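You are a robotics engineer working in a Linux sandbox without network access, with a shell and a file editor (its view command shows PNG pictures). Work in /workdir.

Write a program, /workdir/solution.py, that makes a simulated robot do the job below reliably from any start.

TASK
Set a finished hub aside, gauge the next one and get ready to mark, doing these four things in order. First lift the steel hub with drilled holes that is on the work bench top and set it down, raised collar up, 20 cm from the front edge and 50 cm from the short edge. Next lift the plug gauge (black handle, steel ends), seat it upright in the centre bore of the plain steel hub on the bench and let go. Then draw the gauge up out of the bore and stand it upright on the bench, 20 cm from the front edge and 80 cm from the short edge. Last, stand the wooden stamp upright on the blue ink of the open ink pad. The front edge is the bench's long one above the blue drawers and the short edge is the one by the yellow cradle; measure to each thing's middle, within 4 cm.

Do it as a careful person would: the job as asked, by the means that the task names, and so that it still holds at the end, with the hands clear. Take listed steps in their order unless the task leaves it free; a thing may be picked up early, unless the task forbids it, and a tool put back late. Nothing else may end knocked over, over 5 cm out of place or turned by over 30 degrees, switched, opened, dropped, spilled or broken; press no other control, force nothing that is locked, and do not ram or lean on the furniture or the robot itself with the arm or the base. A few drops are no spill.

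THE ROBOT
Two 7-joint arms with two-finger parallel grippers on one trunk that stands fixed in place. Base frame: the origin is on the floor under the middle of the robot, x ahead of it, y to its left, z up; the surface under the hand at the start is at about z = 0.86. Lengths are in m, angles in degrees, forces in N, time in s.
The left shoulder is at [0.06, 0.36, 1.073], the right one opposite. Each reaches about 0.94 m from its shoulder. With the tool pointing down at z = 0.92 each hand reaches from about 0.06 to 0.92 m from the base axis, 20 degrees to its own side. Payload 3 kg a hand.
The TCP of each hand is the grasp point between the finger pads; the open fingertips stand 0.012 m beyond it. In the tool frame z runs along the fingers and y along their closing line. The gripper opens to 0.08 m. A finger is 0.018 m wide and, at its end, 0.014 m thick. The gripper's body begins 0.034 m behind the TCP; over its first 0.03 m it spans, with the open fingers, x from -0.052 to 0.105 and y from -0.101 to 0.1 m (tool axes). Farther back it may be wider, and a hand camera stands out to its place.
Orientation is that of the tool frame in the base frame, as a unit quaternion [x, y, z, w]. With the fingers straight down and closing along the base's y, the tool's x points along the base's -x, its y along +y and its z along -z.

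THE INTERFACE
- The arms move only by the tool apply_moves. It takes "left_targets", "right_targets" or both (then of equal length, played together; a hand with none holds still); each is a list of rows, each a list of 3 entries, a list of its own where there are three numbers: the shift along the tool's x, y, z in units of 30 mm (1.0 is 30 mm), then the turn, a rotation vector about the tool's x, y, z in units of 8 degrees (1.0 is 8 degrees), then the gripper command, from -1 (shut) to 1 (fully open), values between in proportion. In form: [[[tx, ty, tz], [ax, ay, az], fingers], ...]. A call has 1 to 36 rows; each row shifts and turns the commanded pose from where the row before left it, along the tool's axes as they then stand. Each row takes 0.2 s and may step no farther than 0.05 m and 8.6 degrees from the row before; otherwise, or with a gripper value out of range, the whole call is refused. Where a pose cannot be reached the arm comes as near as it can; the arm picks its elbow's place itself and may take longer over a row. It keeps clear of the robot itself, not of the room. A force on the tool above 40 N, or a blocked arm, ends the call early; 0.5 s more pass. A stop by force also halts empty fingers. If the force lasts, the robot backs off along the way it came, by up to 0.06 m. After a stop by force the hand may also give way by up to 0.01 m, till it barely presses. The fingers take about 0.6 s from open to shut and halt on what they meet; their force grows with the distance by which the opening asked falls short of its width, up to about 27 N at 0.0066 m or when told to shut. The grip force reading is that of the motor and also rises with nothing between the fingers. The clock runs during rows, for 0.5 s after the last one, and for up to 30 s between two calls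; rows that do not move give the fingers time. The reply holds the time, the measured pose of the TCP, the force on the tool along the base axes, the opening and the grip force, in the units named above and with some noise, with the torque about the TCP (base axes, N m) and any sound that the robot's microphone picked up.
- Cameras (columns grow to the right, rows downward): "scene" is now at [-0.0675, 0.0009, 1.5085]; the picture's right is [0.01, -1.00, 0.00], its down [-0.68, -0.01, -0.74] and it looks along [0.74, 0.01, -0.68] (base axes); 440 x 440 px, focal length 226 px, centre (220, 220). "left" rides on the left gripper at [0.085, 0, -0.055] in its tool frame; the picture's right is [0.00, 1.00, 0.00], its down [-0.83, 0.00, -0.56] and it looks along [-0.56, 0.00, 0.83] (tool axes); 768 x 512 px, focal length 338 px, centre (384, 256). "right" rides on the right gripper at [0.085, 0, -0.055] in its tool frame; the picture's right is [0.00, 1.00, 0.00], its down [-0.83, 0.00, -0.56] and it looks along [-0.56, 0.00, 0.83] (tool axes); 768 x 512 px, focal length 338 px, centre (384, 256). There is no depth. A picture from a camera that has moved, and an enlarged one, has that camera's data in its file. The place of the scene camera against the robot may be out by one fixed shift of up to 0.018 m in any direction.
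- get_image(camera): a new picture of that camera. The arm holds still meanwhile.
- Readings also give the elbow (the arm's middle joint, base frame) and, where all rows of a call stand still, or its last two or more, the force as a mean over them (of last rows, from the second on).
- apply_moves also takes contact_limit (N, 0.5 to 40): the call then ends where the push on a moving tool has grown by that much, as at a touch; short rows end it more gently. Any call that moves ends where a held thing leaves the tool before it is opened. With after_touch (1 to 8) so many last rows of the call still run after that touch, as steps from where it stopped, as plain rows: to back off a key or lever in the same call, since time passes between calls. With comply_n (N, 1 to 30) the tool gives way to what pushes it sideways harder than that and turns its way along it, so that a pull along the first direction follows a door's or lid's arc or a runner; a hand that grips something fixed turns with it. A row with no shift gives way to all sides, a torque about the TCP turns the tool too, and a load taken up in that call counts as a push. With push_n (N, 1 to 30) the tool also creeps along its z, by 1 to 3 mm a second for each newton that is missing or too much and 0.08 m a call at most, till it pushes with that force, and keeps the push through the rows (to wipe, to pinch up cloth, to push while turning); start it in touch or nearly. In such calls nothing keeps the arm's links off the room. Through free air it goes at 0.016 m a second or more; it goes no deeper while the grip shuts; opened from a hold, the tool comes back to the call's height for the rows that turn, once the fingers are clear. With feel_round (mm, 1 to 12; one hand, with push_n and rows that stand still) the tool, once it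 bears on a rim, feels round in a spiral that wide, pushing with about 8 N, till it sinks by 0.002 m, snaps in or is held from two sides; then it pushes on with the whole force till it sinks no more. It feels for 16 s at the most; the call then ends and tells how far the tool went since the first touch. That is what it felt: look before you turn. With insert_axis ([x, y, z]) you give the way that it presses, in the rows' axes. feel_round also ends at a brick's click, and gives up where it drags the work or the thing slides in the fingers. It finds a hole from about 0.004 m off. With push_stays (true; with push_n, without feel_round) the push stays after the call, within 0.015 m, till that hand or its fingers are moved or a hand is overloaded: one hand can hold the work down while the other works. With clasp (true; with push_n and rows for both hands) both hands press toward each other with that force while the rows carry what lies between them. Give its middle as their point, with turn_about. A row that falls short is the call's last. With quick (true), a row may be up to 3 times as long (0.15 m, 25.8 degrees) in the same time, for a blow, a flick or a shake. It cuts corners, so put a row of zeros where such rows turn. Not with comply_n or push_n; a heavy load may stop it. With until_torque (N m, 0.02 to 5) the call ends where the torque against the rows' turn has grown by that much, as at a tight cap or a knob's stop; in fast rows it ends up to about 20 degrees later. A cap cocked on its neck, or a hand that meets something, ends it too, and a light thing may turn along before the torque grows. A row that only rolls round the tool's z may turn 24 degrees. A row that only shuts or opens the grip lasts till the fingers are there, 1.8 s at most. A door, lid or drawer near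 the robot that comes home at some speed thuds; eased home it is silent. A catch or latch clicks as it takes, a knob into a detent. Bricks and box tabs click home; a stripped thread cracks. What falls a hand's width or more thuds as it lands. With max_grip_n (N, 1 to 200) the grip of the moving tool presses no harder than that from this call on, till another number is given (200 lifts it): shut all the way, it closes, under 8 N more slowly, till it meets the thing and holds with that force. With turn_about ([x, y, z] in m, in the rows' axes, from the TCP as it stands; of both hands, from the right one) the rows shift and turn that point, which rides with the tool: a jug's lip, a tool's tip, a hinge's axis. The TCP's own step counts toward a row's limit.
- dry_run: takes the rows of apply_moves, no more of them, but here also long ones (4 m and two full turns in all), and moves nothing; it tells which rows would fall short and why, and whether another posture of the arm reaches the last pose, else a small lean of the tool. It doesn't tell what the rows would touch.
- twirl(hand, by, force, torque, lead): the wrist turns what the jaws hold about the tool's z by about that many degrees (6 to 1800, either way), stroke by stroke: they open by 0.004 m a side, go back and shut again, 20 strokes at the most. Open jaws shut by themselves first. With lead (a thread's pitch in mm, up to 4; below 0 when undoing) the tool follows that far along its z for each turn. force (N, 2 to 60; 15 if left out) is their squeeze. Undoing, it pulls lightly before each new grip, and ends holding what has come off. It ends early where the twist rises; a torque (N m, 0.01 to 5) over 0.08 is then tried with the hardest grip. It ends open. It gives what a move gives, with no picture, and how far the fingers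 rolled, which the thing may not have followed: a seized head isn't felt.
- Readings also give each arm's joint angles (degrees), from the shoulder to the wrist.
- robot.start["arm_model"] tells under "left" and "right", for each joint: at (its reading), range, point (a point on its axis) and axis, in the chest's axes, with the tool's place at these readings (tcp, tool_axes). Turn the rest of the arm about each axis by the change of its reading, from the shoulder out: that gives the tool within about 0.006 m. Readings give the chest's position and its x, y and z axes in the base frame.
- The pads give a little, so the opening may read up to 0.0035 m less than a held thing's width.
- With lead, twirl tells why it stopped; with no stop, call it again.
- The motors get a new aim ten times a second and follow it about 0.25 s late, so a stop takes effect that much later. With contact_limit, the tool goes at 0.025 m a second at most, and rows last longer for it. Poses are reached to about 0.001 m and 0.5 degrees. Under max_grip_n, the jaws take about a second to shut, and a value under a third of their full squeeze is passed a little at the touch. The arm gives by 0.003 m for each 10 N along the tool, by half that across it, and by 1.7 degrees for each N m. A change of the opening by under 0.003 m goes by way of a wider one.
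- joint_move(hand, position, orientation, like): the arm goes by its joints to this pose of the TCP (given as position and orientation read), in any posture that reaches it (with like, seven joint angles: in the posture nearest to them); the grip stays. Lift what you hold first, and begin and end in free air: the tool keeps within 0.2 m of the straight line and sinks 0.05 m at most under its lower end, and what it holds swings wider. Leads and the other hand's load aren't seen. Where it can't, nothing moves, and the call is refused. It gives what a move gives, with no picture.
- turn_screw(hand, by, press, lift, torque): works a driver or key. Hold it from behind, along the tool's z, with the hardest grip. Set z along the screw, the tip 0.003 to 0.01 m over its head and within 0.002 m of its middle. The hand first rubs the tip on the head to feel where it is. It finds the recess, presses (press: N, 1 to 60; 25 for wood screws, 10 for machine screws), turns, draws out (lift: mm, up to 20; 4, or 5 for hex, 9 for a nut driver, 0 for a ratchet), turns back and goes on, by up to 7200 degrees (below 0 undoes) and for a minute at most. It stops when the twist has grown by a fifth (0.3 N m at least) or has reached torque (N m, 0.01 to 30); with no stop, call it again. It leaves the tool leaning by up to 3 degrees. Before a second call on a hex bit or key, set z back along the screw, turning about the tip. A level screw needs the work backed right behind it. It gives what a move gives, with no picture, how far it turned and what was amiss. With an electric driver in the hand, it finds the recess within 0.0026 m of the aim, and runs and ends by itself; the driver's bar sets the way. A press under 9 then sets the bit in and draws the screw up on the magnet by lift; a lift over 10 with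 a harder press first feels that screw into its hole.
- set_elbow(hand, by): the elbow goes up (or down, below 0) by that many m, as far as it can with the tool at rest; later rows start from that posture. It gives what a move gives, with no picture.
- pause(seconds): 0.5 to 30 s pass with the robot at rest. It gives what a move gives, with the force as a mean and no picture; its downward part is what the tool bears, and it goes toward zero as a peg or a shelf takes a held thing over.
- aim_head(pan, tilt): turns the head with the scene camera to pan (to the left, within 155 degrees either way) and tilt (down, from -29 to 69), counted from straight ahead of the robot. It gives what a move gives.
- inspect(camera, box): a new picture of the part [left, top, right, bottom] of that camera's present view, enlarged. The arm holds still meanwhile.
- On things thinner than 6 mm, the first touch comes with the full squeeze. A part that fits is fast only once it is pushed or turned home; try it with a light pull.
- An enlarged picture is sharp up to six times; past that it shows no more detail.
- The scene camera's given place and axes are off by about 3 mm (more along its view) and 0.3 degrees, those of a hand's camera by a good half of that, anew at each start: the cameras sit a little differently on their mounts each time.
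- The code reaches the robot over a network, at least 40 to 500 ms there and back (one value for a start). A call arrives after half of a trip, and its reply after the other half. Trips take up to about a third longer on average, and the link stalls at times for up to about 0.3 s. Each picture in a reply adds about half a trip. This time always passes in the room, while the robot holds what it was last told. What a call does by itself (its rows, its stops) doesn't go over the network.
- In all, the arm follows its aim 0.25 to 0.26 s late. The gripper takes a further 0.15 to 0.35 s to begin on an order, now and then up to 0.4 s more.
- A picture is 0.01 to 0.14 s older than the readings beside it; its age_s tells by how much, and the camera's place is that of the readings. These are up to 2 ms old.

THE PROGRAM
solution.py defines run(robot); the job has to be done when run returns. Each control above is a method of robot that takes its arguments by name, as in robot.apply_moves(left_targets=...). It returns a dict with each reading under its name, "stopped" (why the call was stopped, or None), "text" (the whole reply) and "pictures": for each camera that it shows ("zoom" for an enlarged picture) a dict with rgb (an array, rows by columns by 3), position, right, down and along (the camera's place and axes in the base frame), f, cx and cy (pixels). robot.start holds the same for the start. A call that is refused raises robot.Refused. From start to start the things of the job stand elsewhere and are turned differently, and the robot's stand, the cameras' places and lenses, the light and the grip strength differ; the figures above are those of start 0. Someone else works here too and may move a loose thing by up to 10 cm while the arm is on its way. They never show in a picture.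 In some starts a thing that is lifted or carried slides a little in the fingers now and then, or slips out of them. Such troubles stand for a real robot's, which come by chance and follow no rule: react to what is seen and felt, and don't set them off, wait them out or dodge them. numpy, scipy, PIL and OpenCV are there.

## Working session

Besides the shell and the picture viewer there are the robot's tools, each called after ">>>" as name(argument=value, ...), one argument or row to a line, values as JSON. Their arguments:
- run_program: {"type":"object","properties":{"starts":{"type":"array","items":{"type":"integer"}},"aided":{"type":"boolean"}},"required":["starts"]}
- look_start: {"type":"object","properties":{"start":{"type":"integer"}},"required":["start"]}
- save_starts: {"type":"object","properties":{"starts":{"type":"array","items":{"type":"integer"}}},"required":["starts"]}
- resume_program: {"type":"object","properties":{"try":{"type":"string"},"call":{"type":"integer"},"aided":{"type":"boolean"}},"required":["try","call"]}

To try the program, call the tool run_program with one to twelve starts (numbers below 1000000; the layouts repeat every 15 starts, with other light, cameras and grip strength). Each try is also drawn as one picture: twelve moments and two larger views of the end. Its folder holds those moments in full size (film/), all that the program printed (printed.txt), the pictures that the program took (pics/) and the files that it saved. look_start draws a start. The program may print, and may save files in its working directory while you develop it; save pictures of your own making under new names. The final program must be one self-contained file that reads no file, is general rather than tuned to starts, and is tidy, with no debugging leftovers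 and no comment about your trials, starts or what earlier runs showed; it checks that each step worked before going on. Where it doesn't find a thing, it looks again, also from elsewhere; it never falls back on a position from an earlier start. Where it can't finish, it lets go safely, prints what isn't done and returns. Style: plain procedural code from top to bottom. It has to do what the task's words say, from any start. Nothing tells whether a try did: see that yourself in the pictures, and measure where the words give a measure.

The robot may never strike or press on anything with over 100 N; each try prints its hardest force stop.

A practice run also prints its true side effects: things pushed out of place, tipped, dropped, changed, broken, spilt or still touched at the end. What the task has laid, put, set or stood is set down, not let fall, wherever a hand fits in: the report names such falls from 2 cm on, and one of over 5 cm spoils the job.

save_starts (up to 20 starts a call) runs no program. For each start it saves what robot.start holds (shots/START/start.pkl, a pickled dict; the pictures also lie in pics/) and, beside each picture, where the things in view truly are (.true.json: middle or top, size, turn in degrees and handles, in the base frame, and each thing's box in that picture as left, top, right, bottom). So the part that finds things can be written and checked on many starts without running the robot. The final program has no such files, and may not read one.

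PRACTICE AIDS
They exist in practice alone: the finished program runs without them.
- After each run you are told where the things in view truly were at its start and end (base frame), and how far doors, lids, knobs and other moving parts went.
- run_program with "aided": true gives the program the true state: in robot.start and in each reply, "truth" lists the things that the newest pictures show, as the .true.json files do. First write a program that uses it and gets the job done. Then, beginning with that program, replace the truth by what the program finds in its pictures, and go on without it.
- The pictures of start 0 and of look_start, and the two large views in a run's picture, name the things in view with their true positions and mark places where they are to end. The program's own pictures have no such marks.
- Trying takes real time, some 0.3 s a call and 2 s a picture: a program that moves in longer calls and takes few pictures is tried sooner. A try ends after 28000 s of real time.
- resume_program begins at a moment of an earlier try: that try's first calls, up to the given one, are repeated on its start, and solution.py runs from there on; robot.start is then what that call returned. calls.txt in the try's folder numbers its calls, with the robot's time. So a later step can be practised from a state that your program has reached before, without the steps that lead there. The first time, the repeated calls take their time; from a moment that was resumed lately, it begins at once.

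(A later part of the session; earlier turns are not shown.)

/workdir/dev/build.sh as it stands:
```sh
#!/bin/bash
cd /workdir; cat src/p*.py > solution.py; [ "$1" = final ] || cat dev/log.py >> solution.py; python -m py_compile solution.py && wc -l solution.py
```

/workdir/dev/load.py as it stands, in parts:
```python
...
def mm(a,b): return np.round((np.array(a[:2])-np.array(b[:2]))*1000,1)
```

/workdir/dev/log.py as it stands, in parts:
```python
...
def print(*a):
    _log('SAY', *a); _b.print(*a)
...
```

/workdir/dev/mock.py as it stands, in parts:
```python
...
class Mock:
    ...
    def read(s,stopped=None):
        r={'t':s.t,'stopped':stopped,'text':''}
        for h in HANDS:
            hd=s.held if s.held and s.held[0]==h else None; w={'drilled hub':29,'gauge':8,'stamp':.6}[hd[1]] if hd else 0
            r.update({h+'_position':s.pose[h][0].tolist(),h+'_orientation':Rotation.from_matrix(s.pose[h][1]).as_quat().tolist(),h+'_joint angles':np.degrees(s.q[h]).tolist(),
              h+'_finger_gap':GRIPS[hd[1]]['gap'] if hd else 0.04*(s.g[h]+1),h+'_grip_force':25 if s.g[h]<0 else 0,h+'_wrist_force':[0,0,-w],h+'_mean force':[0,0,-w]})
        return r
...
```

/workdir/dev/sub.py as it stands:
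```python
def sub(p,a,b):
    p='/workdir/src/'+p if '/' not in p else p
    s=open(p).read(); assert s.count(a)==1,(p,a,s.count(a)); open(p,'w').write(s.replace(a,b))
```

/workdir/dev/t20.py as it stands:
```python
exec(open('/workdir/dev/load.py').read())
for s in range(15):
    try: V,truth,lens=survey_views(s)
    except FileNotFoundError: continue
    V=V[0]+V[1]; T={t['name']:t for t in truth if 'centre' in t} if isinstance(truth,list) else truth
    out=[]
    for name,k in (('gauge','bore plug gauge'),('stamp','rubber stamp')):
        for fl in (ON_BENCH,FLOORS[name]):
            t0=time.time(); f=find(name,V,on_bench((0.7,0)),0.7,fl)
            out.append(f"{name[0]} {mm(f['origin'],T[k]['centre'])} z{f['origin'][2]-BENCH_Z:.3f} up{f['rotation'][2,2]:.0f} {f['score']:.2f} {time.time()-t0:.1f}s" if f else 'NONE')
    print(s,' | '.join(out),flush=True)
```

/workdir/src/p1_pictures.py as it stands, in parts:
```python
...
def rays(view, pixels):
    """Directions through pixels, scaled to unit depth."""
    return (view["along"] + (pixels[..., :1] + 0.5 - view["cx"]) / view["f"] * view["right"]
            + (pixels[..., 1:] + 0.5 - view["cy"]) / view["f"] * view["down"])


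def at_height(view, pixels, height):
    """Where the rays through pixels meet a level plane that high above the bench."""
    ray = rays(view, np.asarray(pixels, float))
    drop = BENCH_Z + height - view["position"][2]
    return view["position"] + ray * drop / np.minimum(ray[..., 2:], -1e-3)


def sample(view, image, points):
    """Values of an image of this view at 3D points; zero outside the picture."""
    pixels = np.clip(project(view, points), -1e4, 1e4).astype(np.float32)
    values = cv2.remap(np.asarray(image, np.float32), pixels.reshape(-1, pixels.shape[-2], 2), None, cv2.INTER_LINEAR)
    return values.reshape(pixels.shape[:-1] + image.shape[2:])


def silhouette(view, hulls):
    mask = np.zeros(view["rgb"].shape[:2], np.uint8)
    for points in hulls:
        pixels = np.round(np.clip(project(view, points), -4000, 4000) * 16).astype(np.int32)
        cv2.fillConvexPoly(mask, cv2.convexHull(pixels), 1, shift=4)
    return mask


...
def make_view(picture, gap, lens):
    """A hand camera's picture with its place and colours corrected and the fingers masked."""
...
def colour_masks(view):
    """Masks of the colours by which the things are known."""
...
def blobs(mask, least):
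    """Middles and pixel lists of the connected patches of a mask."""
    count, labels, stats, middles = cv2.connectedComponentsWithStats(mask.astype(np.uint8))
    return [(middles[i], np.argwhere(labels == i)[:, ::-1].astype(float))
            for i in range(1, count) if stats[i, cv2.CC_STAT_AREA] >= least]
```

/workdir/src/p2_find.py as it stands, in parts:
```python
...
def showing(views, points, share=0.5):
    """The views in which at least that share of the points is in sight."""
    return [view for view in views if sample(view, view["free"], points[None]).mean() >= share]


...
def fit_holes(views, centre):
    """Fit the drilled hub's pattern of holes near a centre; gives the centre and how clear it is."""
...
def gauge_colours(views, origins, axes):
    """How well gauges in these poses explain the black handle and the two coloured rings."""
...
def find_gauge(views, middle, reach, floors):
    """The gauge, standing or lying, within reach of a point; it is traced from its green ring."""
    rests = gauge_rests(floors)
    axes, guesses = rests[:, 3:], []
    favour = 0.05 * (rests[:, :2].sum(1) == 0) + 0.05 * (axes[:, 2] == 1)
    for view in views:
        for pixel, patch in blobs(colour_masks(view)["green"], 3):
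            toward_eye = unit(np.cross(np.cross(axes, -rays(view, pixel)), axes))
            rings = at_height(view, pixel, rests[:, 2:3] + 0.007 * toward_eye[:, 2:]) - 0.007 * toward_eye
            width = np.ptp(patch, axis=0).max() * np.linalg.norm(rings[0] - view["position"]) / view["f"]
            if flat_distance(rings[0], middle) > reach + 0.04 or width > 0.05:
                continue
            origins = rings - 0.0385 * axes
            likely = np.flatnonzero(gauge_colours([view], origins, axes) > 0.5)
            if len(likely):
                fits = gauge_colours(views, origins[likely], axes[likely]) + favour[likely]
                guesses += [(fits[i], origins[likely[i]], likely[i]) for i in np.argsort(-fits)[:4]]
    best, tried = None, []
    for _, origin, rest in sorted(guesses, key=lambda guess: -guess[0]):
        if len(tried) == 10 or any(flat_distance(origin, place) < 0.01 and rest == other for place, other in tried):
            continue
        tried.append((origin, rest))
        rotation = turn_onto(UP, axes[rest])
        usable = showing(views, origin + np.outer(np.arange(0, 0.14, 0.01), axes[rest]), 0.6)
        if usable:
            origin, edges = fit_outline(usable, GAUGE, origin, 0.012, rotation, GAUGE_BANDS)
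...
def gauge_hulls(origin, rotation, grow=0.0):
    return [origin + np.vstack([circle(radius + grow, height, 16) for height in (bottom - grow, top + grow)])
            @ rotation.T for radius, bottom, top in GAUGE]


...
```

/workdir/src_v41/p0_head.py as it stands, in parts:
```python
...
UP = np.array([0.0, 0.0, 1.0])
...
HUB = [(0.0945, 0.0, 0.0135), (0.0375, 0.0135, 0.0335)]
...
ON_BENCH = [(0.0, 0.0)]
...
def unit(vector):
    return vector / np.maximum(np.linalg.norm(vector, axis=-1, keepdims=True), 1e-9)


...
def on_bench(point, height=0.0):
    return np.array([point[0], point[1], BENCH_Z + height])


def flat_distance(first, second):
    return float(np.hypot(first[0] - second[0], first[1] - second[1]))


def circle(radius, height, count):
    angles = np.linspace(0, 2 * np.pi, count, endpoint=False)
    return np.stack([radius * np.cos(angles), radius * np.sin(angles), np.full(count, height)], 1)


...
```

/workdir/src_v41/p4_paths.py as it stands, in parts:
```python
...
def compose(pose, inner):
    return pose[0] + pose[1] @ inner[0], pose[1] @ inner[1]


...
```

View /workdir/dev/a.png

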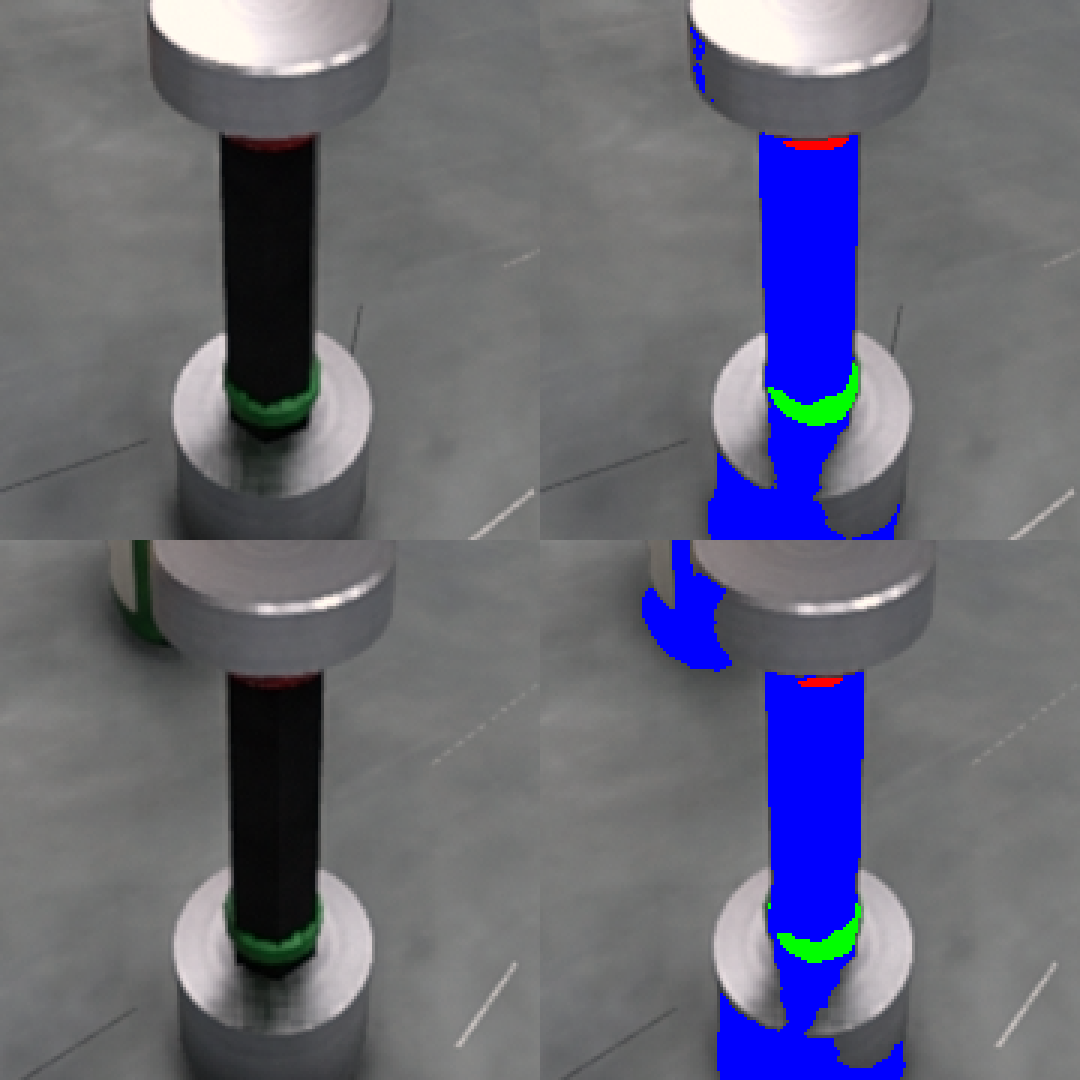

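```bash
cd /workdir; cat > dev/t26.py <<'E'
exec(open('/workdir/dev/load.py').read())
def load_view(p):
    d=pickle.load(open(p,'rb')); return d,make_view(d['picture'],d['gap'],d['lens'])
# pre-filter value of the upright guess in all close gauge views, and the red/green shares at the fitted place
rows=[]
for p in sorted(glob.glob('runs/04*/v*.pkl')):
    d=pickle.load(open(p,'rb')); g=d['things'].get('gauge')
    if d['held'] or not g or g['rotation'][2,2]<0.9: continue
    if np.linalg.norm(d['picture']['position']-g['origin'])>0.36: continue
    view=make_view(d['picture'],d['gap'],d['lens'])
    if not showing([view],g['origin']+np.outer(np.arange(0,0.14,0.01),UP),0.9): continue
    best=(0,)
    for pixel,patch in blobs(colour_masks(view)['green'],3):
        te=unit(np.cross(np.cross(UP,-rays(view,pixel)),UP)); o=at_height(view,pixel,0.0385)-0.007*te-0.0385*UP
        if flat_distance(o,g['origin'])<0.02: best=max(best,(float(gauge_colours([view],o[None],UP[None])[0]),tuple(mm(o,g['origin']))))
    f=find_gauge([view],g['origin'],0.14,ON_BENCH)
    rows.append((best[0],p,best[1:],f and round(float(gauge_colours([view],f['origin'][None],UP[None])[0]),2),f and round(f['score'],2)))
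rows.sort(key=lambda r:r[0]); print(len(rows))
for r in rows[:14]: print(r)
print('none:',[r[1] for r in rows if r[3] is None]); print('min final',sorted(r[3] for r in rows if r[3])[:12], sorted(float(r[4]) for r in rows if r[3])[:12])
E
python dev/t26.py
```

```text
145
(0.6666666666666666, 'runs/041_start51/v27.pkl', ((np.float64(9.1), np.float64(1.9)),), 0.67, np.float64(1.0))
(0.6805555820465088, 'runs/042_start59/v14.pkl', ((np.float64(-2.8), np.float64(-1.4)),), None, None)
(0.7569444179534912, 'runs/041_start54/v15.pkl', ((np.float64(1.4), np.float64(0.3)),), 0.72, np.float64(1.31))
(0.7604166666666666, 'runs/042_start62/v14.pkl', ((np.float64(2.2), np.float64(-0.0)),), 0.68, np.float64(1.18))
(0.772547721862793, 'runs/042_start59/v25.pkl', ((np.float64(-3.6), np.float64(-1.6)),), 0.67, np.float64(1.3))
(0.7746527989705404, 'runs/040_start45/v19.pkl', ((np.float64(-1.2), np.float64(-0.6)),), 0.83, np.float64(1.37))
(0.7777777512868246, 'runs/040_start44/v19.pkl', ((np.float64(0.7), np.float64(1.1)),), 0.74, np.float64(1.3))
(0.7777777512868246, 'runs/041_start51/v15.pkl', ((np.float64(-0.2), np.float64(-0.8)),), 0.78, np.float64(1.3))
(0.8097330927848816, 'runs/042_start63/v17.pkl', ((np.float64(-2.7), np.float64(-1.3)),), 1.0, np.float64(1.64))
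(0.8147786458333334, 'runs/041_start51/v31.pkl', ((np.float64(1.2), np.float64(-0.1)),), 0.81, np.float64(1.38))
(0.8229166666666666, 'runs/041_start50/v27.pkl', ((np.float64(-0.7), np.float64(-0.7)),), 0.67, np.float64(1.26))
(0.8263889153798422, 'runs/042_start61/v15.pkl', ((np.float64(0.2), np.float64(-0.9)),), 0.74, np.float64(1.31))
(0.8456705411275228, 'runs/040_start42/v19.pkl', ((np.float64(-1.5), np.float64(-0.5)),), 0.67, np.float64(1.19))
(0.8541666666666666, 'runs/041_start49/v27.pkl', ((np.float64(0.3), np.float64(0.7)),), 0.78, np.float64(1.29))
none: ['runs/042_start59/v14.pkl']
min final [0.67, 0.67, 0.67, 0.67, 0.68, 0.68, 0.69, 0.7, 0.71, 0.71, 0.72, 0.72] [1.0, 1.18, 1.19, 1.22, 1.23, 1.25, 1.25, 1.26, 1.26, 1.27, 1.29, 1.29]
```

```bash
cd /workdir; cat > dev/t27.py <<'E'
exec(open('/workdir/dev/load.py').read())
_fo=fit_outline
def fit_outline(views,cyl,origin,span,rotation=np.eye(3),rings=()):
    o,e=_fo(views,cyl,origin,span,rotation,rings); print('  fit',origin,rotation[:,2],'->',o,round(e,2),gauge_colours(views,o[None],rotation[None,:,2])); return o,e
for p in sys.argv[1:]:
    d=pickle.load(open(p,'rb')); g=d['things']['gauge']; view=make_view(d['picture'],d['gap'],d['lens']); print(p,g['origin'])
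    print(find_gauge([view],g['origin'],0.14,ON_BENCH))
E
python dev/t27.py runs/042_start59/v14.pkl runs/041_start51/v27.pkl; grep -A2 "v27 " runs/041_start51/log.txt | cut -c1-150;  grep "v28 " runs/041_start51/log.txt | cut -c1-150
```

```text
runs/042_start59/v14.pkl [0.8772 0.0771 0.86  ]
  fit [0.9085 0.0585 0.8829] [-0.8829  0.4695  0.    ] -> [0.8996 0.0649 0.8829] 0.08 [0.4369]
  fit [0.9094 0.0606 0.8829] [-0.9135  0.4067  0.    ] -> [0.9004 0.0666 0.8829] 0.08 [0.3893]
  fit [0.9074 0.0564 0.8829] [-0.848   0.5299  0.    ] -> [0.9004 0.063  0.8829] 0.08 [0.5042]
  fit [0.9049 0.0524 0.8829] [-0.766   0.6428  0.    ] -> [0.9004 0.058  0.8829] 0.09 [0.6689]
None
runs/041_start51/v27.pkl [ 0.7531 -0.1308  0.874 ]
  fit [ 0.7621 -0.1289  0.86  ] [0. 0. 1.] -> [ 0.7601 -0.1284  0.86  ] 0.28 [0.6667]
  fit [ 0.7233 -0.1368  0.8829] [ 0.9781  0.2079 -0.    ] -> [ 0.7117 -0.1373  0.8829] 0.12 [0.3111]
  fit [ 0.724  -0.1397  0.8829] [0.9613 0.2756 0.    ] -> [ 0.737  -0.1323  0.8829] 0.09 [0.3333]
  fit [ 0.7249 -0.1426  0.8829] [0.9397 0.342  0.    ] -> [ 0.7333 -0.145   0.8829] 0.09 [0.4444]
{'origin': array([ 0.7601, -0.1284,  0.86  ]), 'rotation': array([[1., 0., 0.],
       [0., 1., 0.],
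       [0., 0., 1.]]), 'floors': [(np.float64(0.0), np.float64(0.0))], 'score': np.float64(1.0002737579259486)}
  SEE v27 gauge [ 0.7531 -0.1312  0.874 ] moved 0.4 score 1.42 err 
   #75 t=283.2 r n=10 8 [ 753.  -130.1 1005. ] F[-1.5  0.6  0.1] gap 79.7 N0  
   #76 t=285.5 r n=1  [ 753.2 -130.8 1005.2] F[-0.1 -0.6  0.1] gap 46.1 N22  
  HELD v28 gauge shift [ 0.3  0.4 -0. ] tilt 0.1 err  None
  SEE v28 plain hub [ 0.8134 -0.1826  0.86  ] moved 1.9 score 0.38 err 
```

```bash
cd /workdir; python - <<'E'
exec(open('dev/sub.py').read())
sub('p2_find.py','''    axes, guesses = rests[:, 3:], []
    favour = 0.05 * (rests[:, :2].sum(1) == 0) + 0.05 * (axes[:, 2] == 1)
''','''    axes, standing, guesses = rests[:, 3:], rests[:, 5] == 1, []
    favour = 0.05 * (rests[:, :2].sum(1) == 0) + 0.05 * standing
''')
sub('p2_find.py','''            likely = np.flatnonzero(gauge_colours([view], origins, axes) > 0.5)
            if len(likely):
                fits = gauge_colours(views, origins[likely], axes[likely]) + favour[likely]
                guesses += [(fits[i], origins[likely[i]], likely[i]) for i in np.argsort(-fits)[:4]]
''','''            plausible = gauge_colours([view], origins, axes) > 0.45
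            for likely in (np.flatnonzero(plausible & standing), np.flatnonzero(plausible & ~standing)):
                if len(likely):
                    fits = gauge_colours(views, origins[likely], axes[likely]) + favour[likely]
                    guesses += [(fits[i], origins[likely[i]], likely[i]) for i in np.argsort(-fits)[:4]]
''')
E
python dev/t27.py runs/042_start59/v14.pkl | tail -4; python dev/t20.py > /tmp/t20_after.txt 2>&1; diff <(sed -E 's/ [0-9.]+s//g' /tmp/t20_before.txt) <(sed -E 's/ [0-9.]+s//g' /tmp/t20_after.txt) && echo same; tail -2 /tmp/t20_after.txt
for n in "drilled hub" "plain hub" gauge stamp ink; do echo "$n: $(grep -h "SEE v.. $n" runs/039*/log.txt runs/04*/log.txt | sed -E 's/.*score ([0-9.]+).*/\1/' | sort -n | head -8 | tr '\n' ' ')"; done; cat dev/t22.py | head -30
```

```text
  fit [0.8744 0.0757 0.86  ] [0. 0. 1.] -> [0.8754 0.0767 0.86  ] 0.58 [0.6667]
{'origin': array([0.8754, 0.0767, 0.86  ]), 'rotation': array([[1., 0., 0.],
       [0., 1., 0.],
       [0., 0., 1.]]), 'floors': [(np.float64(0.0), np.float64(0.0))], 'score': np.float64(1.2998281700146497)}
same
13 g [-0.5  1.5] z0.000 up1 1.46 3.0s | g [-0.5  1.5] z0.000 up1 1.46 4.7s | s [0.5 1.9] z0.000 up1 1.01 2.3s | s [0.5 1.9] z0.000 up1 1.01 7.0s
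14 g [-2.1  0.8] z0.000 up1 1.45 2.4s | g [-2.1  0.8] z0.000 up1 1.45 3.7s | s [-0.7  0.8] z0.000 up1 0.99 2.1s | s [-0.7  0.8] z0.000 up1 0.99 6.8s
drilled hub: 0.33 0.33 0.33 0.33 0.34 0.34 0.35 0.35 
plain hub: 0.26 0.30 0.30 0.33 0.34 0.35 0.35 0.35 
gauge: 1.18 1.19 1.19 1.22 1.23 1.24 1.24 1.25 
stamp: 0.83 0.88 0.95 0.95 0.95 0.95 0.96 0.96 
ink: 0.60 0.60 0.61 0.61 0.61 0.61 0.62 0.62 
exec(open('/workdir/dev/load.py').read())
def runviews(folder,last,n=8):
    out=[]
    for i in range(last-n+1,last+1):
        d=pickle.load(open(f'/workdir/runs/{folder}/v{i:02d}.pkl','rb')); out.append(make_view(d['picture'],d['gap'],d['lens']))
    return out,d['truth']
if __name__=='__main__':
  for last in (49,59,67,75,85,95):
    V,tr=runviews('034_start26',last); g=np.array([0.47,0.02,0.86])
    print(last,'truth',tr['rubber stamp'])
    print('  colours',[round(float(gauge_colours([v],g[None],UP[None])[0]),2) for v in V],'all',gauge_colours(V,g[None],UP[None]), 'showing',[len(showing([v],g+np.outer(np.arange(0,.14,.01),UP),0.6)) for v in V])
    for fl in (ON_BENCH,FLOORS['gauge']):
        t=time.time(); f=find_gauge(V,on_bench((0.7,0)),0.7,fl); print('  gauge',f and (f['origin'],f['rotation'][:,2],f['floors'],round(f['score'],2)),round(time.time()-t,1))
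    for fl in (ON_BENCH,FLOORS['stamp']):
        t=time.time(); f=find_stamp(V,on_bench((0.7,0)),0.7,fl); print('  stamp',f and (f['origin'],f['rotation'][:,2],f['floors'],round(f['score'],2)),round(time.time()-t,1))
    if last==49: show('a',[cv2.resize(v['image'],None,fx=.6,fy=.6,interpolation=cv2.INTER_AREA) for v in V],cols=2)
```

```bash
cd /workdir; cat > dev/t28.py <<'E'
exec(open('/workdir/dev/load.py').read())
import re
def steel(views,centre):
    usable=showing(views,centre+circle(0.06,0.02,24),0.6) or showing(views,centre+circle(0.06,0.02,24),0.4)
    flange=centre+np.vstack([circle(r,HUB[0][2],36) for r in (0.05,0.088)])[None]
    return sum(sample(v,colour_masks(v)['steel'],flange).sum() for v in usable)/sum(sample(v,v['free'],flange).sum() for v in usable)
R={'drilled hub':[],'plain hub':[]}; S={'drilled hub':[],'plain hub':[]}
for run in sorted(glob.glob('runs/039_*')+glob.glob('runs/04*')):
    try: log=open(run+'/log.txt').read()
    except Exception: continue
    for f in glob.glob(run+'/job*.pkl'):
        j=pickle.load(open(f,'rb'))
        for n in S: S[n].append((round(j['things'][n].get('holes',-1),2),round(j['things'][n].get('score',-1),2)))
    for v,n,x,y in re.findall(r'SEE v(\d+) (\w+ hub) \[ *([-\d.]+) +([-\d.]+)',log):
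        d=pickle.load(open(f'{run}/v{v}.pkl','rb')); view=make_view(d['picture'],d['gap'],d['lens']); c=on_bench((float(x),float(y)))
        if d['held']: view['free']*=1-cv2.dilate(silhouette(view,gauge_hulls(*compose(view['pose'],d['held']['pose']))),np.ones((9,9)))
        R[n].append((round(float(steel([view],c)),2),round(fit_holes([view],c)[1],2),run[5:],v))
for n in R:
    print(n,len(R[n]),'steel',sorted(R[n])[:5]); h=sorted(r[1] for r in R[n]); print('  holes',h[:5],h[-5:]); h=sorted(S[n]); print('  survey holes',[x[0] for x in h[:5]],[x[0] for x in h[-5:]],'score',sorted(x[1] for x in h)[:5])
E
python dev/t28.py
```

```text
drilled hub 84 steel [(0.67, 0.51, '042_start56', '12'), (0.72, 0.69, '042_start56', '11'), (0.73, 0.67, '040_start42', '11'), (0.74, 0.53, '041_start57', '12'), (0.75, 0.58, '040_start42', '12')]
  holes [0.48, 0.5, 0.5, 0.51, 0.51] [0.83, 0.83, 0.84, 0.84, 0.86]
  survey holes [0.46, 0.49, 0.51, 0.51, 0.53] [0.8, 0.8, 0.8, 0.81, 0.81] score [0.34, 0.36, 0.37, 0.38, 0.38]
plain hub 29 steel [(0.8, 0.06, '039_start29', '16'), (0.89, 0.08, '039_start40', '20'), (0.93, 0.07, '042_start61', '16'), (0.98, 0.05, '039_start36', '16'), (0.98, 0.07, '040_start42', '16')]
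  holes [0.05, 0.05, 0.05, 0.05, 0.05] [0.07, 0.07, 0.08, 0.08, 0.08]
  survey holes [0.04, 0.04, 0.04, 0.05, 0.05] [0.07, 0.08, 0.08, 0.08, 0.09] score [0.35, 0.37, 0.37, 0.38, 0.38]
```

```bash
cd /workdir; dev/build.sh
```

```text
1780 solution.py
```

>>> run_program(
  starts=[64,65,66,67,68,69,70,71],
  aided=false,
)

```text
start 64: the program ran to its end; ended at 438 s after 161 calls; force stops 1, the hardest at 40 N; side effects: none; picture: runs/043_start64/film.png
truly, at the start (base frame, m): drilled steel hub middle [0.715, 0.107, 0.877], turned -144.0 degrees; work bench top [0.69, -0.3, 0.86], turned -90.0 degrees; bore plug gauge middle [0.529, 0.099, 0.93], turned 7.0 degrees; hub bore top [0.7, -0.247, 0.86], turned -126.0 degrees; rubber stamp middle [0.421, -0.172, 0.899], turned 111.0 degrees; ink pad top [0.599, -0.42, 0.874], turned 156.0 degrees; ink pad middle [0.584, -0.453, 0.868], turned 156.0 degrees; plain steel hub middle [0.7, -0.247, 0.877], turned -86.0 degrees; wire brush middle [0.94, 0.22, 0.88], turned -87.0 degrees; left bench drawer middle [0.441, 0.2, 0.731], slid to 0.0 (shut 0.0, open 0.34); right bench drawer middle [0.441, -0.52, 0.731], slid to 0.0 (shut 0.0, open 0.34)
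truly, at the end (base frame, m): drilled steel hub middle [0.471, 0.268, 0.877], turned -143.0 degrees; work bench top [0.69, -0.3, 0.86], turned -90.0 degrees; bore plug gauge middle [0.471, -0.031, 0.93], turned 6.0 degrees; hub bore top [0.7, -0.247, 0.86], turned -126.0 degrees; rubber stamp middle [0.597, -0.417, 0.913], turned -23.0 degrees; ink pad top [0.599, -0.42, 0.874], turned 156.0 degrees
truly, parts that move: left bench drawer slides from 0 (shut) to 340 (open) mm: 0 at the start, 0 to 0 on the way, 0 at the end; right bench drawer slides from 0 (shut) to 340 (open) mm: 0 at the start, 0 to 0 on the way, 0 at the end; small spray bottle trigger turns from 0 (shut) to 20 (open) degrees: -0 at the start, -0 to -0 on the way, -0 at the end; feeder index button slides from 0 (shut) to 4 (open) mm: -0 at the start, -0 to -0 on the way, -0 at the end; mark button slides from 0 (shut) to 4 (open) mm: -0 at the start, -0 to -0 on the way, -0 at the end
Trying to set the drilled hub aside: stopped in row 16 (left hand): the force on the tool passed its limit at 40 N (the readings are from after the stop); the commanded pose is now the measured one
All four steps are done.

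start 65: the program ran to its end; ended at 269 s after 114 calls; force stops 0; side effects: none; picture: runs/043_start65/film.png
truly, at the start (base frame, m): drilled steel hub middle [0.626, 0.317, 0.877], turned 86.0 degrees; work bench top [0.74, -0.25, 0.86], turned -90.0 degrees; bore plug gauge middle [0.65, 0.035, 0.93], turned 14.0 degrees; hub bore top [0.716, -0.12, 0.86], turned 59.0 degrees; rubber stamp middle [0.526, -0.118, 0.899], turned -122.0 degrees; ink pad top [0.396, -0.155, 0.874], turned 17.0 degrees; plain steel hub middle [0.716, -0.12, 0.877], turned 99.0 degrees; ink pad middle [0.385, -0.12, 0.868], turned 17.0 degrees; feeder index button middle [0.725, -0.645, 0.93], slid to -0.0 (shut 0.0, open 0.004)
truly, at the end (base frame, m): drilled steel hub middle [0.522, 0.319, 0.877], turned 86.0 degrees; work bench top [0.74, -0.25, 0.86], turned -90.0 degrees; bore plug gauge middle [0.52, 0.02, 0.93], turned 13.0 degrees; hub bore top [0.716, -0.12, 0.86], turned 59.0 degrees; rubber stamp middle [0.398, -0.157, 0.913], turned 16.0 degrees; ink pad top [0.396, -0.155, 0.874], turned 17.0 degrees
truly, parts that move: feeder index button slides from 0 (shut) to 4 (open) mm: -0 at the start, -0 to -0 on the way, -0 at the end; left bench drawer slides from 0 (shut) to 340 (open) mm: 0 at the start, 0 to 0 on the way, 0 at the end; small spray bottle trigger turns from 0 (shut) to 20 (open) degrees: -0 at the start, -0 to -0 on the way, -0 at the end; right bench drawer slides from 0 (shut) to 340 (open) mm: 0 at the start, 0 to 0 on the way, 0 at the end
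All four steps are done.

start 66: the program ran to its end; ended at 379 s after 141 calls; force stops 0; side effects: none; picture: runs/043_start66/film.png
truly, at the start (base frame, m): drilled steel hub middle [0.727, 0.317, 0.877], turned 166.0 degrees; work bench top [0.79, -0.2, 0.86], turned -90.0 degrees; bore plug gauge middle [0.657, 0.076, 0.93], turned 14.0 degrees; hub bore top [0.814, -0.182, 0.86], turned 46.0 degrees; rubber stamp middle [0.441, -0.065, 0.899], turned -88.0 degrees; ink pad top [0.518, -0.4, 0.874], turned 89.0 degrees; plain steel hub middle [0.814, -0.182, 0.877], turned 86.0 degrees; ink pad middle [0.482, -0.399, 0.868], turned 89.0 degrees
truly, at the end (base frame, m): drilled steel hub middle [0.573, 0.369, 0.877], turned 166.0 degrees; work bench top [0.79, -0.2, 0.86], turned -90.0 degrees; bore plug gauge middle [0.57, 0.069, 0.93], turned 14.0 degrees; hub bore top [0.814, -0.182, 0.86], turned 46.0 degrees; rubber stamp middle [0.514, -0.399, 0.913], turned -91.0 degrees; ink pad top [0.518, -0.4, 0.874], turned 89.0 degrees; ink pad middle [0.482, -0.399, 0.868], turned 89.0 degrees
truly, parts that move: left bench drawer slides from 0 (shut) to 340 (open) mm: 0 at the start, 0 to 0 on the way, 0 at the end; small spray bottle trigger turns from 0 (shut) to 20 (open) degrees: -0 at the start, -0 to -0 on the way, -0 at the end; right bench drawer slides from 0 (shut) to 340 (open) mm: 0 at the start, 0 to 0 on the way, 0 at the end; feeder index button slides from 0 (shut) to 4 (open) mm: -0 at the start, -0 to -0 on the way, -0 at the end; reset button slides from 0 (shut) to 4 (open) mm: -0 at the start, -0 to -0 on the way, -0 at the end
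Trying to stand the stamp on the ink: the stamp is not in the fingers
All four steps are done.

start 67: the program ran to its end; ended at 369 s after 155 calls; force stops 1, the hardest at 40 N; side effects: none; picture: runs/043_start67/film.png
truly, at the start (base frame, m): drilled steel hub middle [0.764, 0.398, 0.877], turned 94.0 degrees; work bench top [0.69, -0.3, 0.86], turned -90.0 degrees; bore plug gauge middle [0.535, 0.12, 0.93], turned 132.0 degrees; hub bore top [0.706, -0.068, 0.86], turned -8.0 degrees; rubber stamp middle [0.617, -0.243, 0.899], turned 88.0 degrees; ink pad top [0.475, -0.362, 0.874], turned 35.0 degrees; ink pad middle [0.454, -0.332, 0.868], turned 35.0 degrees; plain steel hub middle [0.706, -0.068, 0.877], turned 32.0 degrees; left bench drawer middle [0.441, 0.2, 0.731], slid to 0.0 (shut 0.0, open 0.34); bolt middle [0.98, -0.31, 0.883], turned -2.0 degrees; bolt middle [0.98, -0.34, 0.883], turned 0.0 degrees; bolt middle [0.98, -0.37, 0.883], turned 2.0 degrees; small spray bottle middle [0.94, -0.04, 0.972], turned -20.0 degrees; steel parts dish middle [0.98, -0.34, 0.881], turned -90.0 degrees
truly, at the end (base frame, m): drilled steel hub middle [0.471, 0.27, 0.877], turned 93.0 degrees; work bench top [0.69, -0.3, 0.86], turned -90.0 degrees; bore plug gauge middle [0.47, -0.033, 0.93], turned 132.0 degrees; hub bore top [0.706, -0.068, 0.86], turned -7.0 degrees; rubber stamp middle [0.475, -0.364, 0.913], turned 37.0 degrees; ink pad top [0.475, -0.362, 0.874], turned 35.0 degrees
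truly, parts that move: left bench drawer slides from 0 (shut) to 340 (open) mm: 0 at the start, 0 to 0 on the way, 0 at the end; small spray bottle trigger turns from 0 (shut) to 20 (open) degrees: -0 at the start, -0 to -0 on the way, -0 at the end; right bench drawer slides from 0 (shut) to 340 (open) mm: 0 at the start, 0 to 0 on the way, 0 at the end; feeder index button slides from 0 (shut) to 4 (open) mm: -0 at the start, -0 to -0 on the way, -0 at the end; mark button slides from 0 (shut) to 4 (open) mm: -0 at the start, -0 to -0 on the way, -0 at the end
Trying to set the drilled hub aside: stopped in row 16 (left hand): the force on the tool passed its limit at 40 N (the readings are from after the stop); the commanded pose is now the measured one
All four steps are done.

start 68: the program ran to its end; ended at 263 s after 112 calls; force stops 0; side effects: none; picture: runs/043_start68/film.png
truly, at the start (base frame, m): drilled steel hub middle [0.728, 0.063, 0.877], turned 118.0 degrees; work bench top [0.74, -0.3, 0.86], turned -90.0 degrees; bore plug gauge middle [0.55, -0.077, 0.93], turned -104.0 degrees; hub bore top [0.733, -0.323, 0.86], turned -164.0 degrees; rubber stamp middle [0.563, -0.15, 0.899], turned 83.0 degrees; ink pad top [0.571, -0.543, 0.874], turned 93.0 degrees; ink pad middle [0.535, -0.545, 0.868], turned 93.0 degrees; plain steel hub middle [0.733, -0.323, 0.877], turned -124.0 degrees; left bench drawer middle [0.491, 0.2, 0.731], slid to 0.0 (shut 0.0, open 0.34); right bench drawer middle [0.491, -0.52, 0.731], slid to 0.0 (shut 0.0, open 0.34)
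truly, at the end (base frame, m): drilled steel hub middle [0.52, 0.269, 0.877], turned 118.0 degrees; work bench top [0.74, -0.3, 0.86], turned -90.0 degrees; bore plug gauge middle [0.519, -0.031, 0.93], turned -104.0 degrees; hub bore top [0.733, -0.323, 0.86], turned -164.0 degrees; rubber stamp middle [0.571, -0.548, 0.913], turned 93.0 degrees; ink pad top [0.571, -0.543, 0.874], turned 93.0 degrees; ink pad middle [0.535, -0.545, 0.868], turned 93.0 degrees
truly, parts that move: left bench drawer slides from 0 (shut) to 340 (open) mm: 0 at the start, 0 to 0 on the way, 0 at the end; right bench drawer slides from 0 (shut) to 340 (open) mm: 0 at the start, 0 to 0 on the way, 0 at the end; small spray bottle trigger turns from 0 (shut) to 20 (open) degrees: -0 at the start, -0 to -0 on the way, -0 at the end; fixture clamp switch turns from 0 (shut) to 90 (open) degrees: 0 at the start, 0 to 0 on the way, 0 at the end; main switch turns from 0 (shut) to 90 (open) degrees: 90 at the start, 90 to 90 on the way, 90 at the end
All four steps are done.

start 69: the program ran to its end; ended at 287 s after 115 calls; force stops 0; side effects: none; picture: runs/043_start69/film.png
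truly, at the start (base frame, m): drilled steel hub middle [0.818, 0.273, 0.877], turned -33.0 degrees; work bench top [0.79, -0.2, 0.86], turned -90.0 degrees; bore plug gauge middle [0.74, 0.038, 0.93], turned 148.0 degrees; hub bore top [0.873, -0.152, 0.86], turned 51.0 degrees; rubber stamp middle [0.635, -0.248, 0.899], turned 106.0 degrees; ink pad top [0.506, -0.234, 0.874], turned 106.0 degrees; ink pad middle [0.471, -0.244, 0.868], turned 106.0 degrees; left bench drawer middle [0.541, 0.3, 0.731], slid to 0.0 (shut 0.0, open 0.34); right bench drawer middle [0.541, -0.42, 0.731], slid to 0.0 (shut 0.0, open 0.34)
truly, at the end (base frame, m): drilled steel hub middle [0.574, 0.367, 0.877], turned -30.0 degrees; work bench top [0.79, -0.2, 0.86], turned -90.0 degrees; bore plug gauge middle [0.568, 0.067, 0.93], turned 147.0 degrees; hub bore top [0.874, -0.151, 0.86], turned 51.0 degrees; rubber stamp middle [0.506, -0.233, 0.913], turned 105.0 degrees; ink pad top [0.506, -0.234, 0.874], turned 106.0 degrees
truly, parts that move: left bench drawer slides from 0 (shut) to 340 (open) mm: 0 at the start, 0 to 0 on the way, 0 at the end; right bench drawer slides from 0 (shut) to 340 (open) mm: 0 at the start, 0 to 0 on the way, 0 at the end; small spray bottle trigger turns from 0 (shut) to 20 (open) degrees: -0 at the start, -0 to -0 on the way, -0 at the end; feeder index button slides from 0 (shut) to 4 (open) mm: -0 at the start, -0 to -0 on the way, -0 at the end; mark button slides from 0 (shut) to 4 (open) mm: -0 at the start, -0 to -0 on the way, -0 at the end
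All four steps are done.

start 70: the program ran to its end; ended at 296 s after 128 calls; force stops 0; side effects: none; picture: runs/043_start70/film.png
truly, at the start (base frame, m): drilled steel hub middle [0.757, 0.254, 0.877], turned -167.0 degrees; work bench top [0.79, -0.2, 0.86], turned -90.0 degrees; bore plug gauge middle [0.969, 0.195, 0.93], turned 55.0 degrees; hub bore top [0.852, -0.2, 0.86], turned -38.0 degrees; rubber stamp middle [0.704, -0.002, 0.899], turned -32.0 degrees; ink pad top [0.556, -0.384, 0.874], turned 100.0 degrees; plain steel hub middle [0.852, -0.2, 0.877], turned 2.0 degrees; left bench drawer middle [0.541, 0.3, 0.731], slid to 0.0 (shut 0.0, open 0.34); ink pad middle [0.52, -0.39, 0.868], turned 100.0 degrees; small spray bottle trigger middle [1.011, 0.07, 1.04], turned to -0.0 degrees (shut 0.0, open 20.0)
truly, at the end (base frame, m): drilled steel hub middle [0.571, 0.37, 0.877], turned -166.0 degrees; work bench top [0.79, -0.2, 0.86], turned -90.0 degrees; bore plug gauge middle [0.569, 0.071, 0.93], turned 74.0 degrees; hub bore top [0.852, -0.2, 0.86], turned -38.0 degrees; rubber stamp middle [0.555, -0.383, 0.913], turned -81.0 degrees; ink pad top [0.556, -0.384, 0.874], turned 100.0 degrees; ink pad middle [0.52, -0.39, 0.868], turned 100.0 degrees
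truly, parts that move: left bench drawer slides from 0 (shut) to 340 (open) mm: 0 at the start, 0 to 0 on the way, 0 at the end; small spray bottle trigger turns from 0 (shut) to 20 (open) degrees: -0 at the start, -0 to -0 on the way, -0 at the end; right bench drawer slides from 0 (shut) to 340 (open) mm: 0 at the start, 0 to 0 on the way, 0 at the end; feeder index button slides from 0 (shut) to 4 (open) mm: -0 at the start, -0 to -0 on the way, -0 at the end; mark button slides from 0 (shut) to 4 (open) mm: -0 at the start, -0 to -0 on the way, -0 at the end
All four steps are done.

start 71: the program ran to its end; ended at 313 s after 117 calls; force stops 0; side effects: none; picture: runs/043_start71/film.png
truly, at the start (base frame, m): drilled steel hub middle [0.691, 0.463, 0.877], turned -105.0 degrees; work bench top [0.69, -0.25, 0.86], turned -90.0 degrees; bore plug gauge middle [0.537, 0.109, 0.93], turned -15.0 degrees; hub bore top [0.762, 0.156, 0.86], turned 135.0 degrees; rubber stamp middle [0.443, -0.08, 0.899], turned -68.0 degrees; ink pad top [0.378, -0.235, 0.874], turned 172.0 degrees; small spray bottle trigger middle [0.911, 0.02, 1.04], turned to -0.0 degrees (shut 0.0, open 20.0); plain steel hub middle [0.762, 0.156, 0.877], turned 175.0 degrees; small spray bottle middle [0.94, 0.01, 0.972], turned -20.0 degrees; ink pad middle [0.373, -0.271, 0.868], turned 172.0 degrees
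truly, at the end (base frame, m): drilled steel hub middle [0.473, 0.32, 0.877], turned -104.0 degrees; work bench top [0.69, -0.25, 0.86], turned -90.0 degrees; bore plug gauge middle [0.47, 0.019, 0.93], turned -17.0 degrees; hub bore top [0.762, 0.156, 0.86], turned 135.0 degrees; rubber stamp middle [0.378, -0.237, 0.913], turned -8.0 degrees; ink pad top [0.378, -0.235, 0.874], turned 172.0 degrees; feeder index button middle [0.675, -0.645, 0.93], slid to -0.0 (shut 0.0, open 0.004)
truly, parts that move: small spray bottle trigger turns from 0 (shut) to 20 (open) degrees: -0 at the start, -0 to -0 on the way, -0 at the end; feeder index button slides from 0 (shut) to 4 (open) mm: -0 at the start, -0 to -0 on the way, -0 at the end; left bench drawer slides from 0 (shut) to 340 (open) mm: 0 at the start, 0 to 0 on the way, 0 at the end; right bench drawer slides from 0 (shut) to 340 (open) mm: 0 at the start, 0 to 0 on the way, 0 at the end
All four steps are done.
```

```bash
cd /workdir; for s in 64 67; do echo "== $s"; sed -n 1,42p runs/043_start$s/log.txt | cut -c1-170; done
```

```text
== 64
SURVEY {'drilled hub': ([0.716, 0.106], 1.0, 0.44), 'plain hub': ([0.7, -0.249], 1.0, 0.52), 'gauge': ([0.529, 0.098], 1.0, np.float64(1.55)), 'stamp': ([0.421, -0.173], 
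   #16 t=52.6 r n=16  [ 380.9 -558.4 1250.1] F[-0.3 -0.4  0.2] gap 79.9 N0  
PLAN drilled hub left cost 0.6 lean 0 cam 159 q[ 10  40  14  89 -11  53   6]
   #18 t=58.6 l n=24  [715.6 104.5 969. ] F[-0.2 -0.8  0. ] gap 79.8 N0  
  SEE v11 drilled hub [0.7157 0.1067 0.86  ] moved 1.1 score 0.54 err 
   #20 t=61.2 l n=4  [715.5 107.  926.3] F[-0.2 -0.6 -0.4] gap 79.8 N0  
  SEE v12 drilled hub [0.7156 0.1072 0.86  ] moved 0.5 score 0.39 err 
   #22 t=63.9 l n=1  [715.5 107.1 926.4] F[-0.   0.2  0.3] gap 0.0 N30  
   #23 t=66.7 l n=8 8 [716.3 107.7 890.3] F[-0.4 -0.6  0.5] gap 0.0 N30  
   #24 t=73.4 l n=1  [716.  106.9 890.9] F[-0.   0.1  0.1] gap 15.1 N0  
   #25 t=81.9 l n=12  [715.2 108.2 932.1] F[  0.2   1.2 -30. ] gap 15.0 N0  
   #26 t=83.2 l n=0  [716.2 109.  932.1] F[  0.2  -0.2 -29.5] gap 15.0 N0  
   #28 t=90.8 l n=25  [471.7 270.3 935.3] F[ -0.4  -0.3 -28.9] gap 15.5 N0  
   #29 t=93.8 l n=2  [471.3 269.6 935.3] F[  0.    0.2 -31. ] gap 15.5 N0  
   #30 t=97.8 l n=24 12 [472.7 269.3 891.1] F[-5.6  0.6 -3.9] gap 15.2 N0 STOP stopped in row 16 (left hand): the force on the tool passed its limit at 40 N (the readings
SAY Trying to set the drilled hub aside: stopped in row 16 (left hand): the force on the tool passed its limit at 40 N (the readings are from after the stop); the command
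   #32 t=102.2 l n=9  [470.9 268.7 935.7] F[ -0.    0.  -29.2] gap 15.5 N0  
   #33 t=106.6 l n=2  [470.8 268.3 935.4] F[  0.6   0.1 -30.1] gap 15.6 N0  
   #34 t=110.6 l n=24 12 [472.6 268.7 891.2] F[-2.9  0.6 -5.8] gap 15.6 N0 TOUCH16 
   #35 t=112.4 l n=1  [470.9 268.6 891.9] F[-0.7  0.2  0. ] gap 0.0 N31  
   #36 t=113.6 l n=2  [470.9 268.7 891.8] F[ 0.2 -0.1 -0.1] gap 0.0 N31  
   #37 t=116.6 l n=11  [470.9 269.3 988.1] F[0.5 0.9 0.9] gap 0.0 N32  
   #38 t=118.2 l n=1  [470.9 269.3 988. ] F[ 0.3 -0.2 -0.2] gap 79.7 N0  
   #39 t=121.2 l n=11  [ 470.4  269.6 1081.7] F[ 0.1 -0.9 -0.1] gap 79.7 N0  
   #40 t=125.3 l n=16  [ 374.8  560.7 1248. ] F[-0.4 -0.1 -0.4] gap 79.7 N0  
SURVEY {'drilled hub': ([0.473, 0.268], 1.0, 0.47), 'plain hub': ([0.697, -0.246], 1.0, 0.41), 'gauge': ([0.529, 0.098], 1.0, np.float64(1.51)), 'stamp': ([0.422, -0.173]
   #56 t=176.6 l n=13  [ 373.7  560.2 1247.7] F[ 0.3 -0.5 -0.1] gap 79.7 N0  
PLAN drilled hub right cost 0.0 lean 0 cam -123 q[ 36  53  30  71 -27  63  12]
   #58 t=183.7 r n=30  [475.2 268.5 966.4] F[ 0.6 -0.2 -0.7] gap 79.9 N0  
  SEE v23 drilled hub [0.4728 0.269  0.86  ] moved 0.7 score 0.39 err 
   #60 t=186.1 r n=4  [471.4 270.4 926.3] F[-0.1 -0.4 -0.2] gap 79.9 N0  
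  SEE v24 drilled hub [0.4728 0.269  0.86  ] moved 0.0 score 0.31 err 
   #62 t=188.5 r n=1  [471.6 270.7 926.3] F[ 0. -0.  0.] gap 0.2 N33  
   #63 t=191.2 r n=8 8 [472.2 268.5 890.2] F[0.3 0.6 0. ] gap 0.2 N34  
   #64 t=197.1 r n=1  [472.1 268.7 890.4] F[ 0.9  3.3 -0.7] gap 16.9 N0  
   #65 t=201.4 r n=12  [472.2 267.1 932.2] F[ -1.1  -0.7 -29.5] gap 17.0 N0  
   #66 t=202.7 r n=0  [472.  267.3 932.3] F[ -0.1   0.  -29.2] gap 17.0 N0  
   #68 t=210.4 r n=4  [469.9 265.9 932.6] F[  0.8  -2.  -29.2] gap 17.0 N0  
   #69 t=212.9 r n=2  [470.2 266.4 932.4] F[  1.    0.5 -29.9] gap 16.9 N0  
   #70 t=218.0 r n=24 12 [471.  267.5 890.5] F[ 1.6  1.8 -6.7] gap 16.9 N0 TOUCH22 
   #71 t=219.4 r n=1  [469.7 265.6 890.8] F[ 0.8  0.5 -0.1] gap 0.0 N33  
   #72 t=220.6 r n=2  [469.2 265.8 890.6] F[-0.   0.1 -0.2] gap 0.0 N34  
== 67
SURVEY {'drilled hub': ([0.765, 0.397], 1.0, 0.35), 'plain hub': ([0.707, -0.068], 1.0, 0.44), 'gauge': ([0.534, 0.12], 1.0, np.float64(1.43)), 'stamp': ([0.616, -0.243],
   #16 t=49.1 r n=16  [ 379.3 -560.  1250.9] F[0.2 0.2 1.1] gap 79.8 N0  
PLAN drilled hub left cost 0.2 lean 0 cam -177 q[-2 39 -1 88  1 52  0]
   #18 t=54.3 l n=22  [765.  395.6 969.4] F[0.8 0.4 0.1] gap 79.9 N0  
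  SEE v11 drilled hub [0.7641 0.3976 0.86  ] moved 1.3 score 0.40 err 
   #20 t=56.2 l n=4  [764.7 400.1 925.8] F[-0.4  1.2  0.3] gap 79.9 N0  
  SEE v12 drilled hub [0.7643 0.3973 0.86  ] moved 0.4 score 0.32 err 
   #22 t=58.4 l n=1  [764.7 400.1 925.9] F[ 0.1 -0.  -0.1] gap 0.0 N18  
   #23 t=60.9 l n=8 8 [764.6 395.2 890.7] F[ 0.   0.4 -0.3] gap 0.0 N18  
   #24 t=66.6 l n=1  [764.2 397.4 890.8] F[-0.5  2.8  0. ] gap 13.8 N0  
   #25 t=69.9 l n=12  [763.9 395.2 931.4] F[ -0.8   0.1 -30.5] gap 13.8 N0  
   #26 t=71.1 l n=0  [764.1 395.6 931.4] F[  0.   -0.2 -29.6] gap 13.8 N0  
   #28 t=77.1 l n=20  [470.5 265.6 937.8] F[  0.8  -0.9 -28.5] gap 13.8 N0  
   #29 t=79.0 l n=2  [470.  265.8 937.5] F[ -1.   -0.5 -29.7] gap 13.8 N0  
   #30 t=82.6 l n=24 12 [470.4 267.6 891.2] F[-5.2  1.1 -6. ] gap 13.8 N0 STOP stopped in row 16 (left hand): the force on the tool passed its limit at 40 N (the readings
SAY Trying to set the drilled hub aside: stopped in row 16 (left hand): the force on the tool passed its limit at 40 N (the readings are from after the stop); the command
   #32 t=85.9 l n=9  [468.3 267.3 936.2] F[ -0.2  -0.1 -29.3] gap 13.8 N0  
   #33 t=87.2 l n=2  [468.8 267.1 936.3] F[ -0.7  -0.5 -28.7] gap 13.8 N0  
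   #34 t=91.6 l n=24 12 [471.  266.6 891.2] F[-3.7  1.4 -5.3] gap 13.8 N0 TOUCH18 
   #35 t=92.6 l n=1  [470.5 266.4 891.7] F[-1.7  0.7 -0. ] gap 0.0 N18  
   #36 t=93.7 l n=2  [470.2 266.5 891.2] F[ 0.2 -0.3  0.2] gap 0.0 N18  
   #37 t=96.5 l n=11  [470.7 266.  985.6] F[-0.8 -0.2  0.1] gap 0.0 N19  
   #38 t=98.1 l n=1  [470.7 265.9 985.7] F[-0.3  0.2  0. ] gap 80.1 N0  
   #39 t=101.0 l n=11  [ 470.1  268.8 1081.2] F[ 0.2 -0.4 -0.4] gap 80.1 N0  
   #40 t=104.9 l n=16  [ 378.6  560.2 1250.1] F[0.2 0.7 0.5] gap 80.1 N0  
SURVEY {'drilled hub': ([0.472, 0.266], 1.0, 0.47), 'plain hub': ([0.707, -0.067], 1.0, 0.38), 'gauge': ([0.535, 0.119], 1.0, np.float64(1.53)), 'stamp': ([0.616, -0.243]
   #56 t=152.7 l n=13  [ 378.5  557.5 1250.3] F[0.3 0.2 0.3] gap 80.1 N0  
PLAN drilled hub right cost 0.0 lean 0 cam -123 q[ 36  52  31  72 -27  62  13]
   #58 t=159.5 r n=30  [471.2 265.4 967.9] F[0.  0.9 0.1] gap 79.8 N0  
  SEE v23 drilled hub [0.471  0.2658 0.86  ] moved 0.8 score 0.39 err 
   #60 t=161.5 r n=4  [470.2 265.1 927.5] F[ 0.1 -0.7  1. ] gap 79.8 N0  
  SEE v24 drilled hub [0.4713 0.2662 0.86  ] moved 0.5 score 0.33 err 
   #62 t=163.4 r n=1  [470.4 265.9 927.5] F[-0.1  0.1  0.1] gap 0.1 N18  
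   #63 t=166.0 r n=8 8 [473.  265.  889.9] F[ 0.   0.2 -0.3] gap 0.1 N18  
   #64 t=172.1 r n=1  [471.2 266.2 889.6] F[-1.4  2.  -0. ] gap 14.4 N0  
   #65 t=176.6 r n=12  [471.5 265.2 930.3] F[ -1.8   0.3 -30.4] gap 14.4 N0  
   #66 t=177.7 r n=0  [472.  265.2 930.7] F[  0.2  -0.  -29.5] gap 14.4 N0  
   #68 t=181.4 r n=4  [471.4 267.6 930.2] F[  0.2   0.5 -29.8] gap 14.4 N0  
   #69 t=183.8 r n=2  [471.4 267.6 931. ] F[  0.9   1.  -30.1] gap 14.4 N0  
   #70 t=188.6 r n=24 12 [470.9 269.6 889.8] F[-2.1 -0.9 -7.8] gap 14.4 N0 TOUCH20 
   #71 t=190.2 r n=1  [471.  267.5 890.1] F[-0.3  0.6 -0.1] gap 0.0 N18  
   #72 t=191.2 r n=2  [470.9 267.5 889.9] F[-0.5 -0.3 -0. ] gap 0.0 N18  
```

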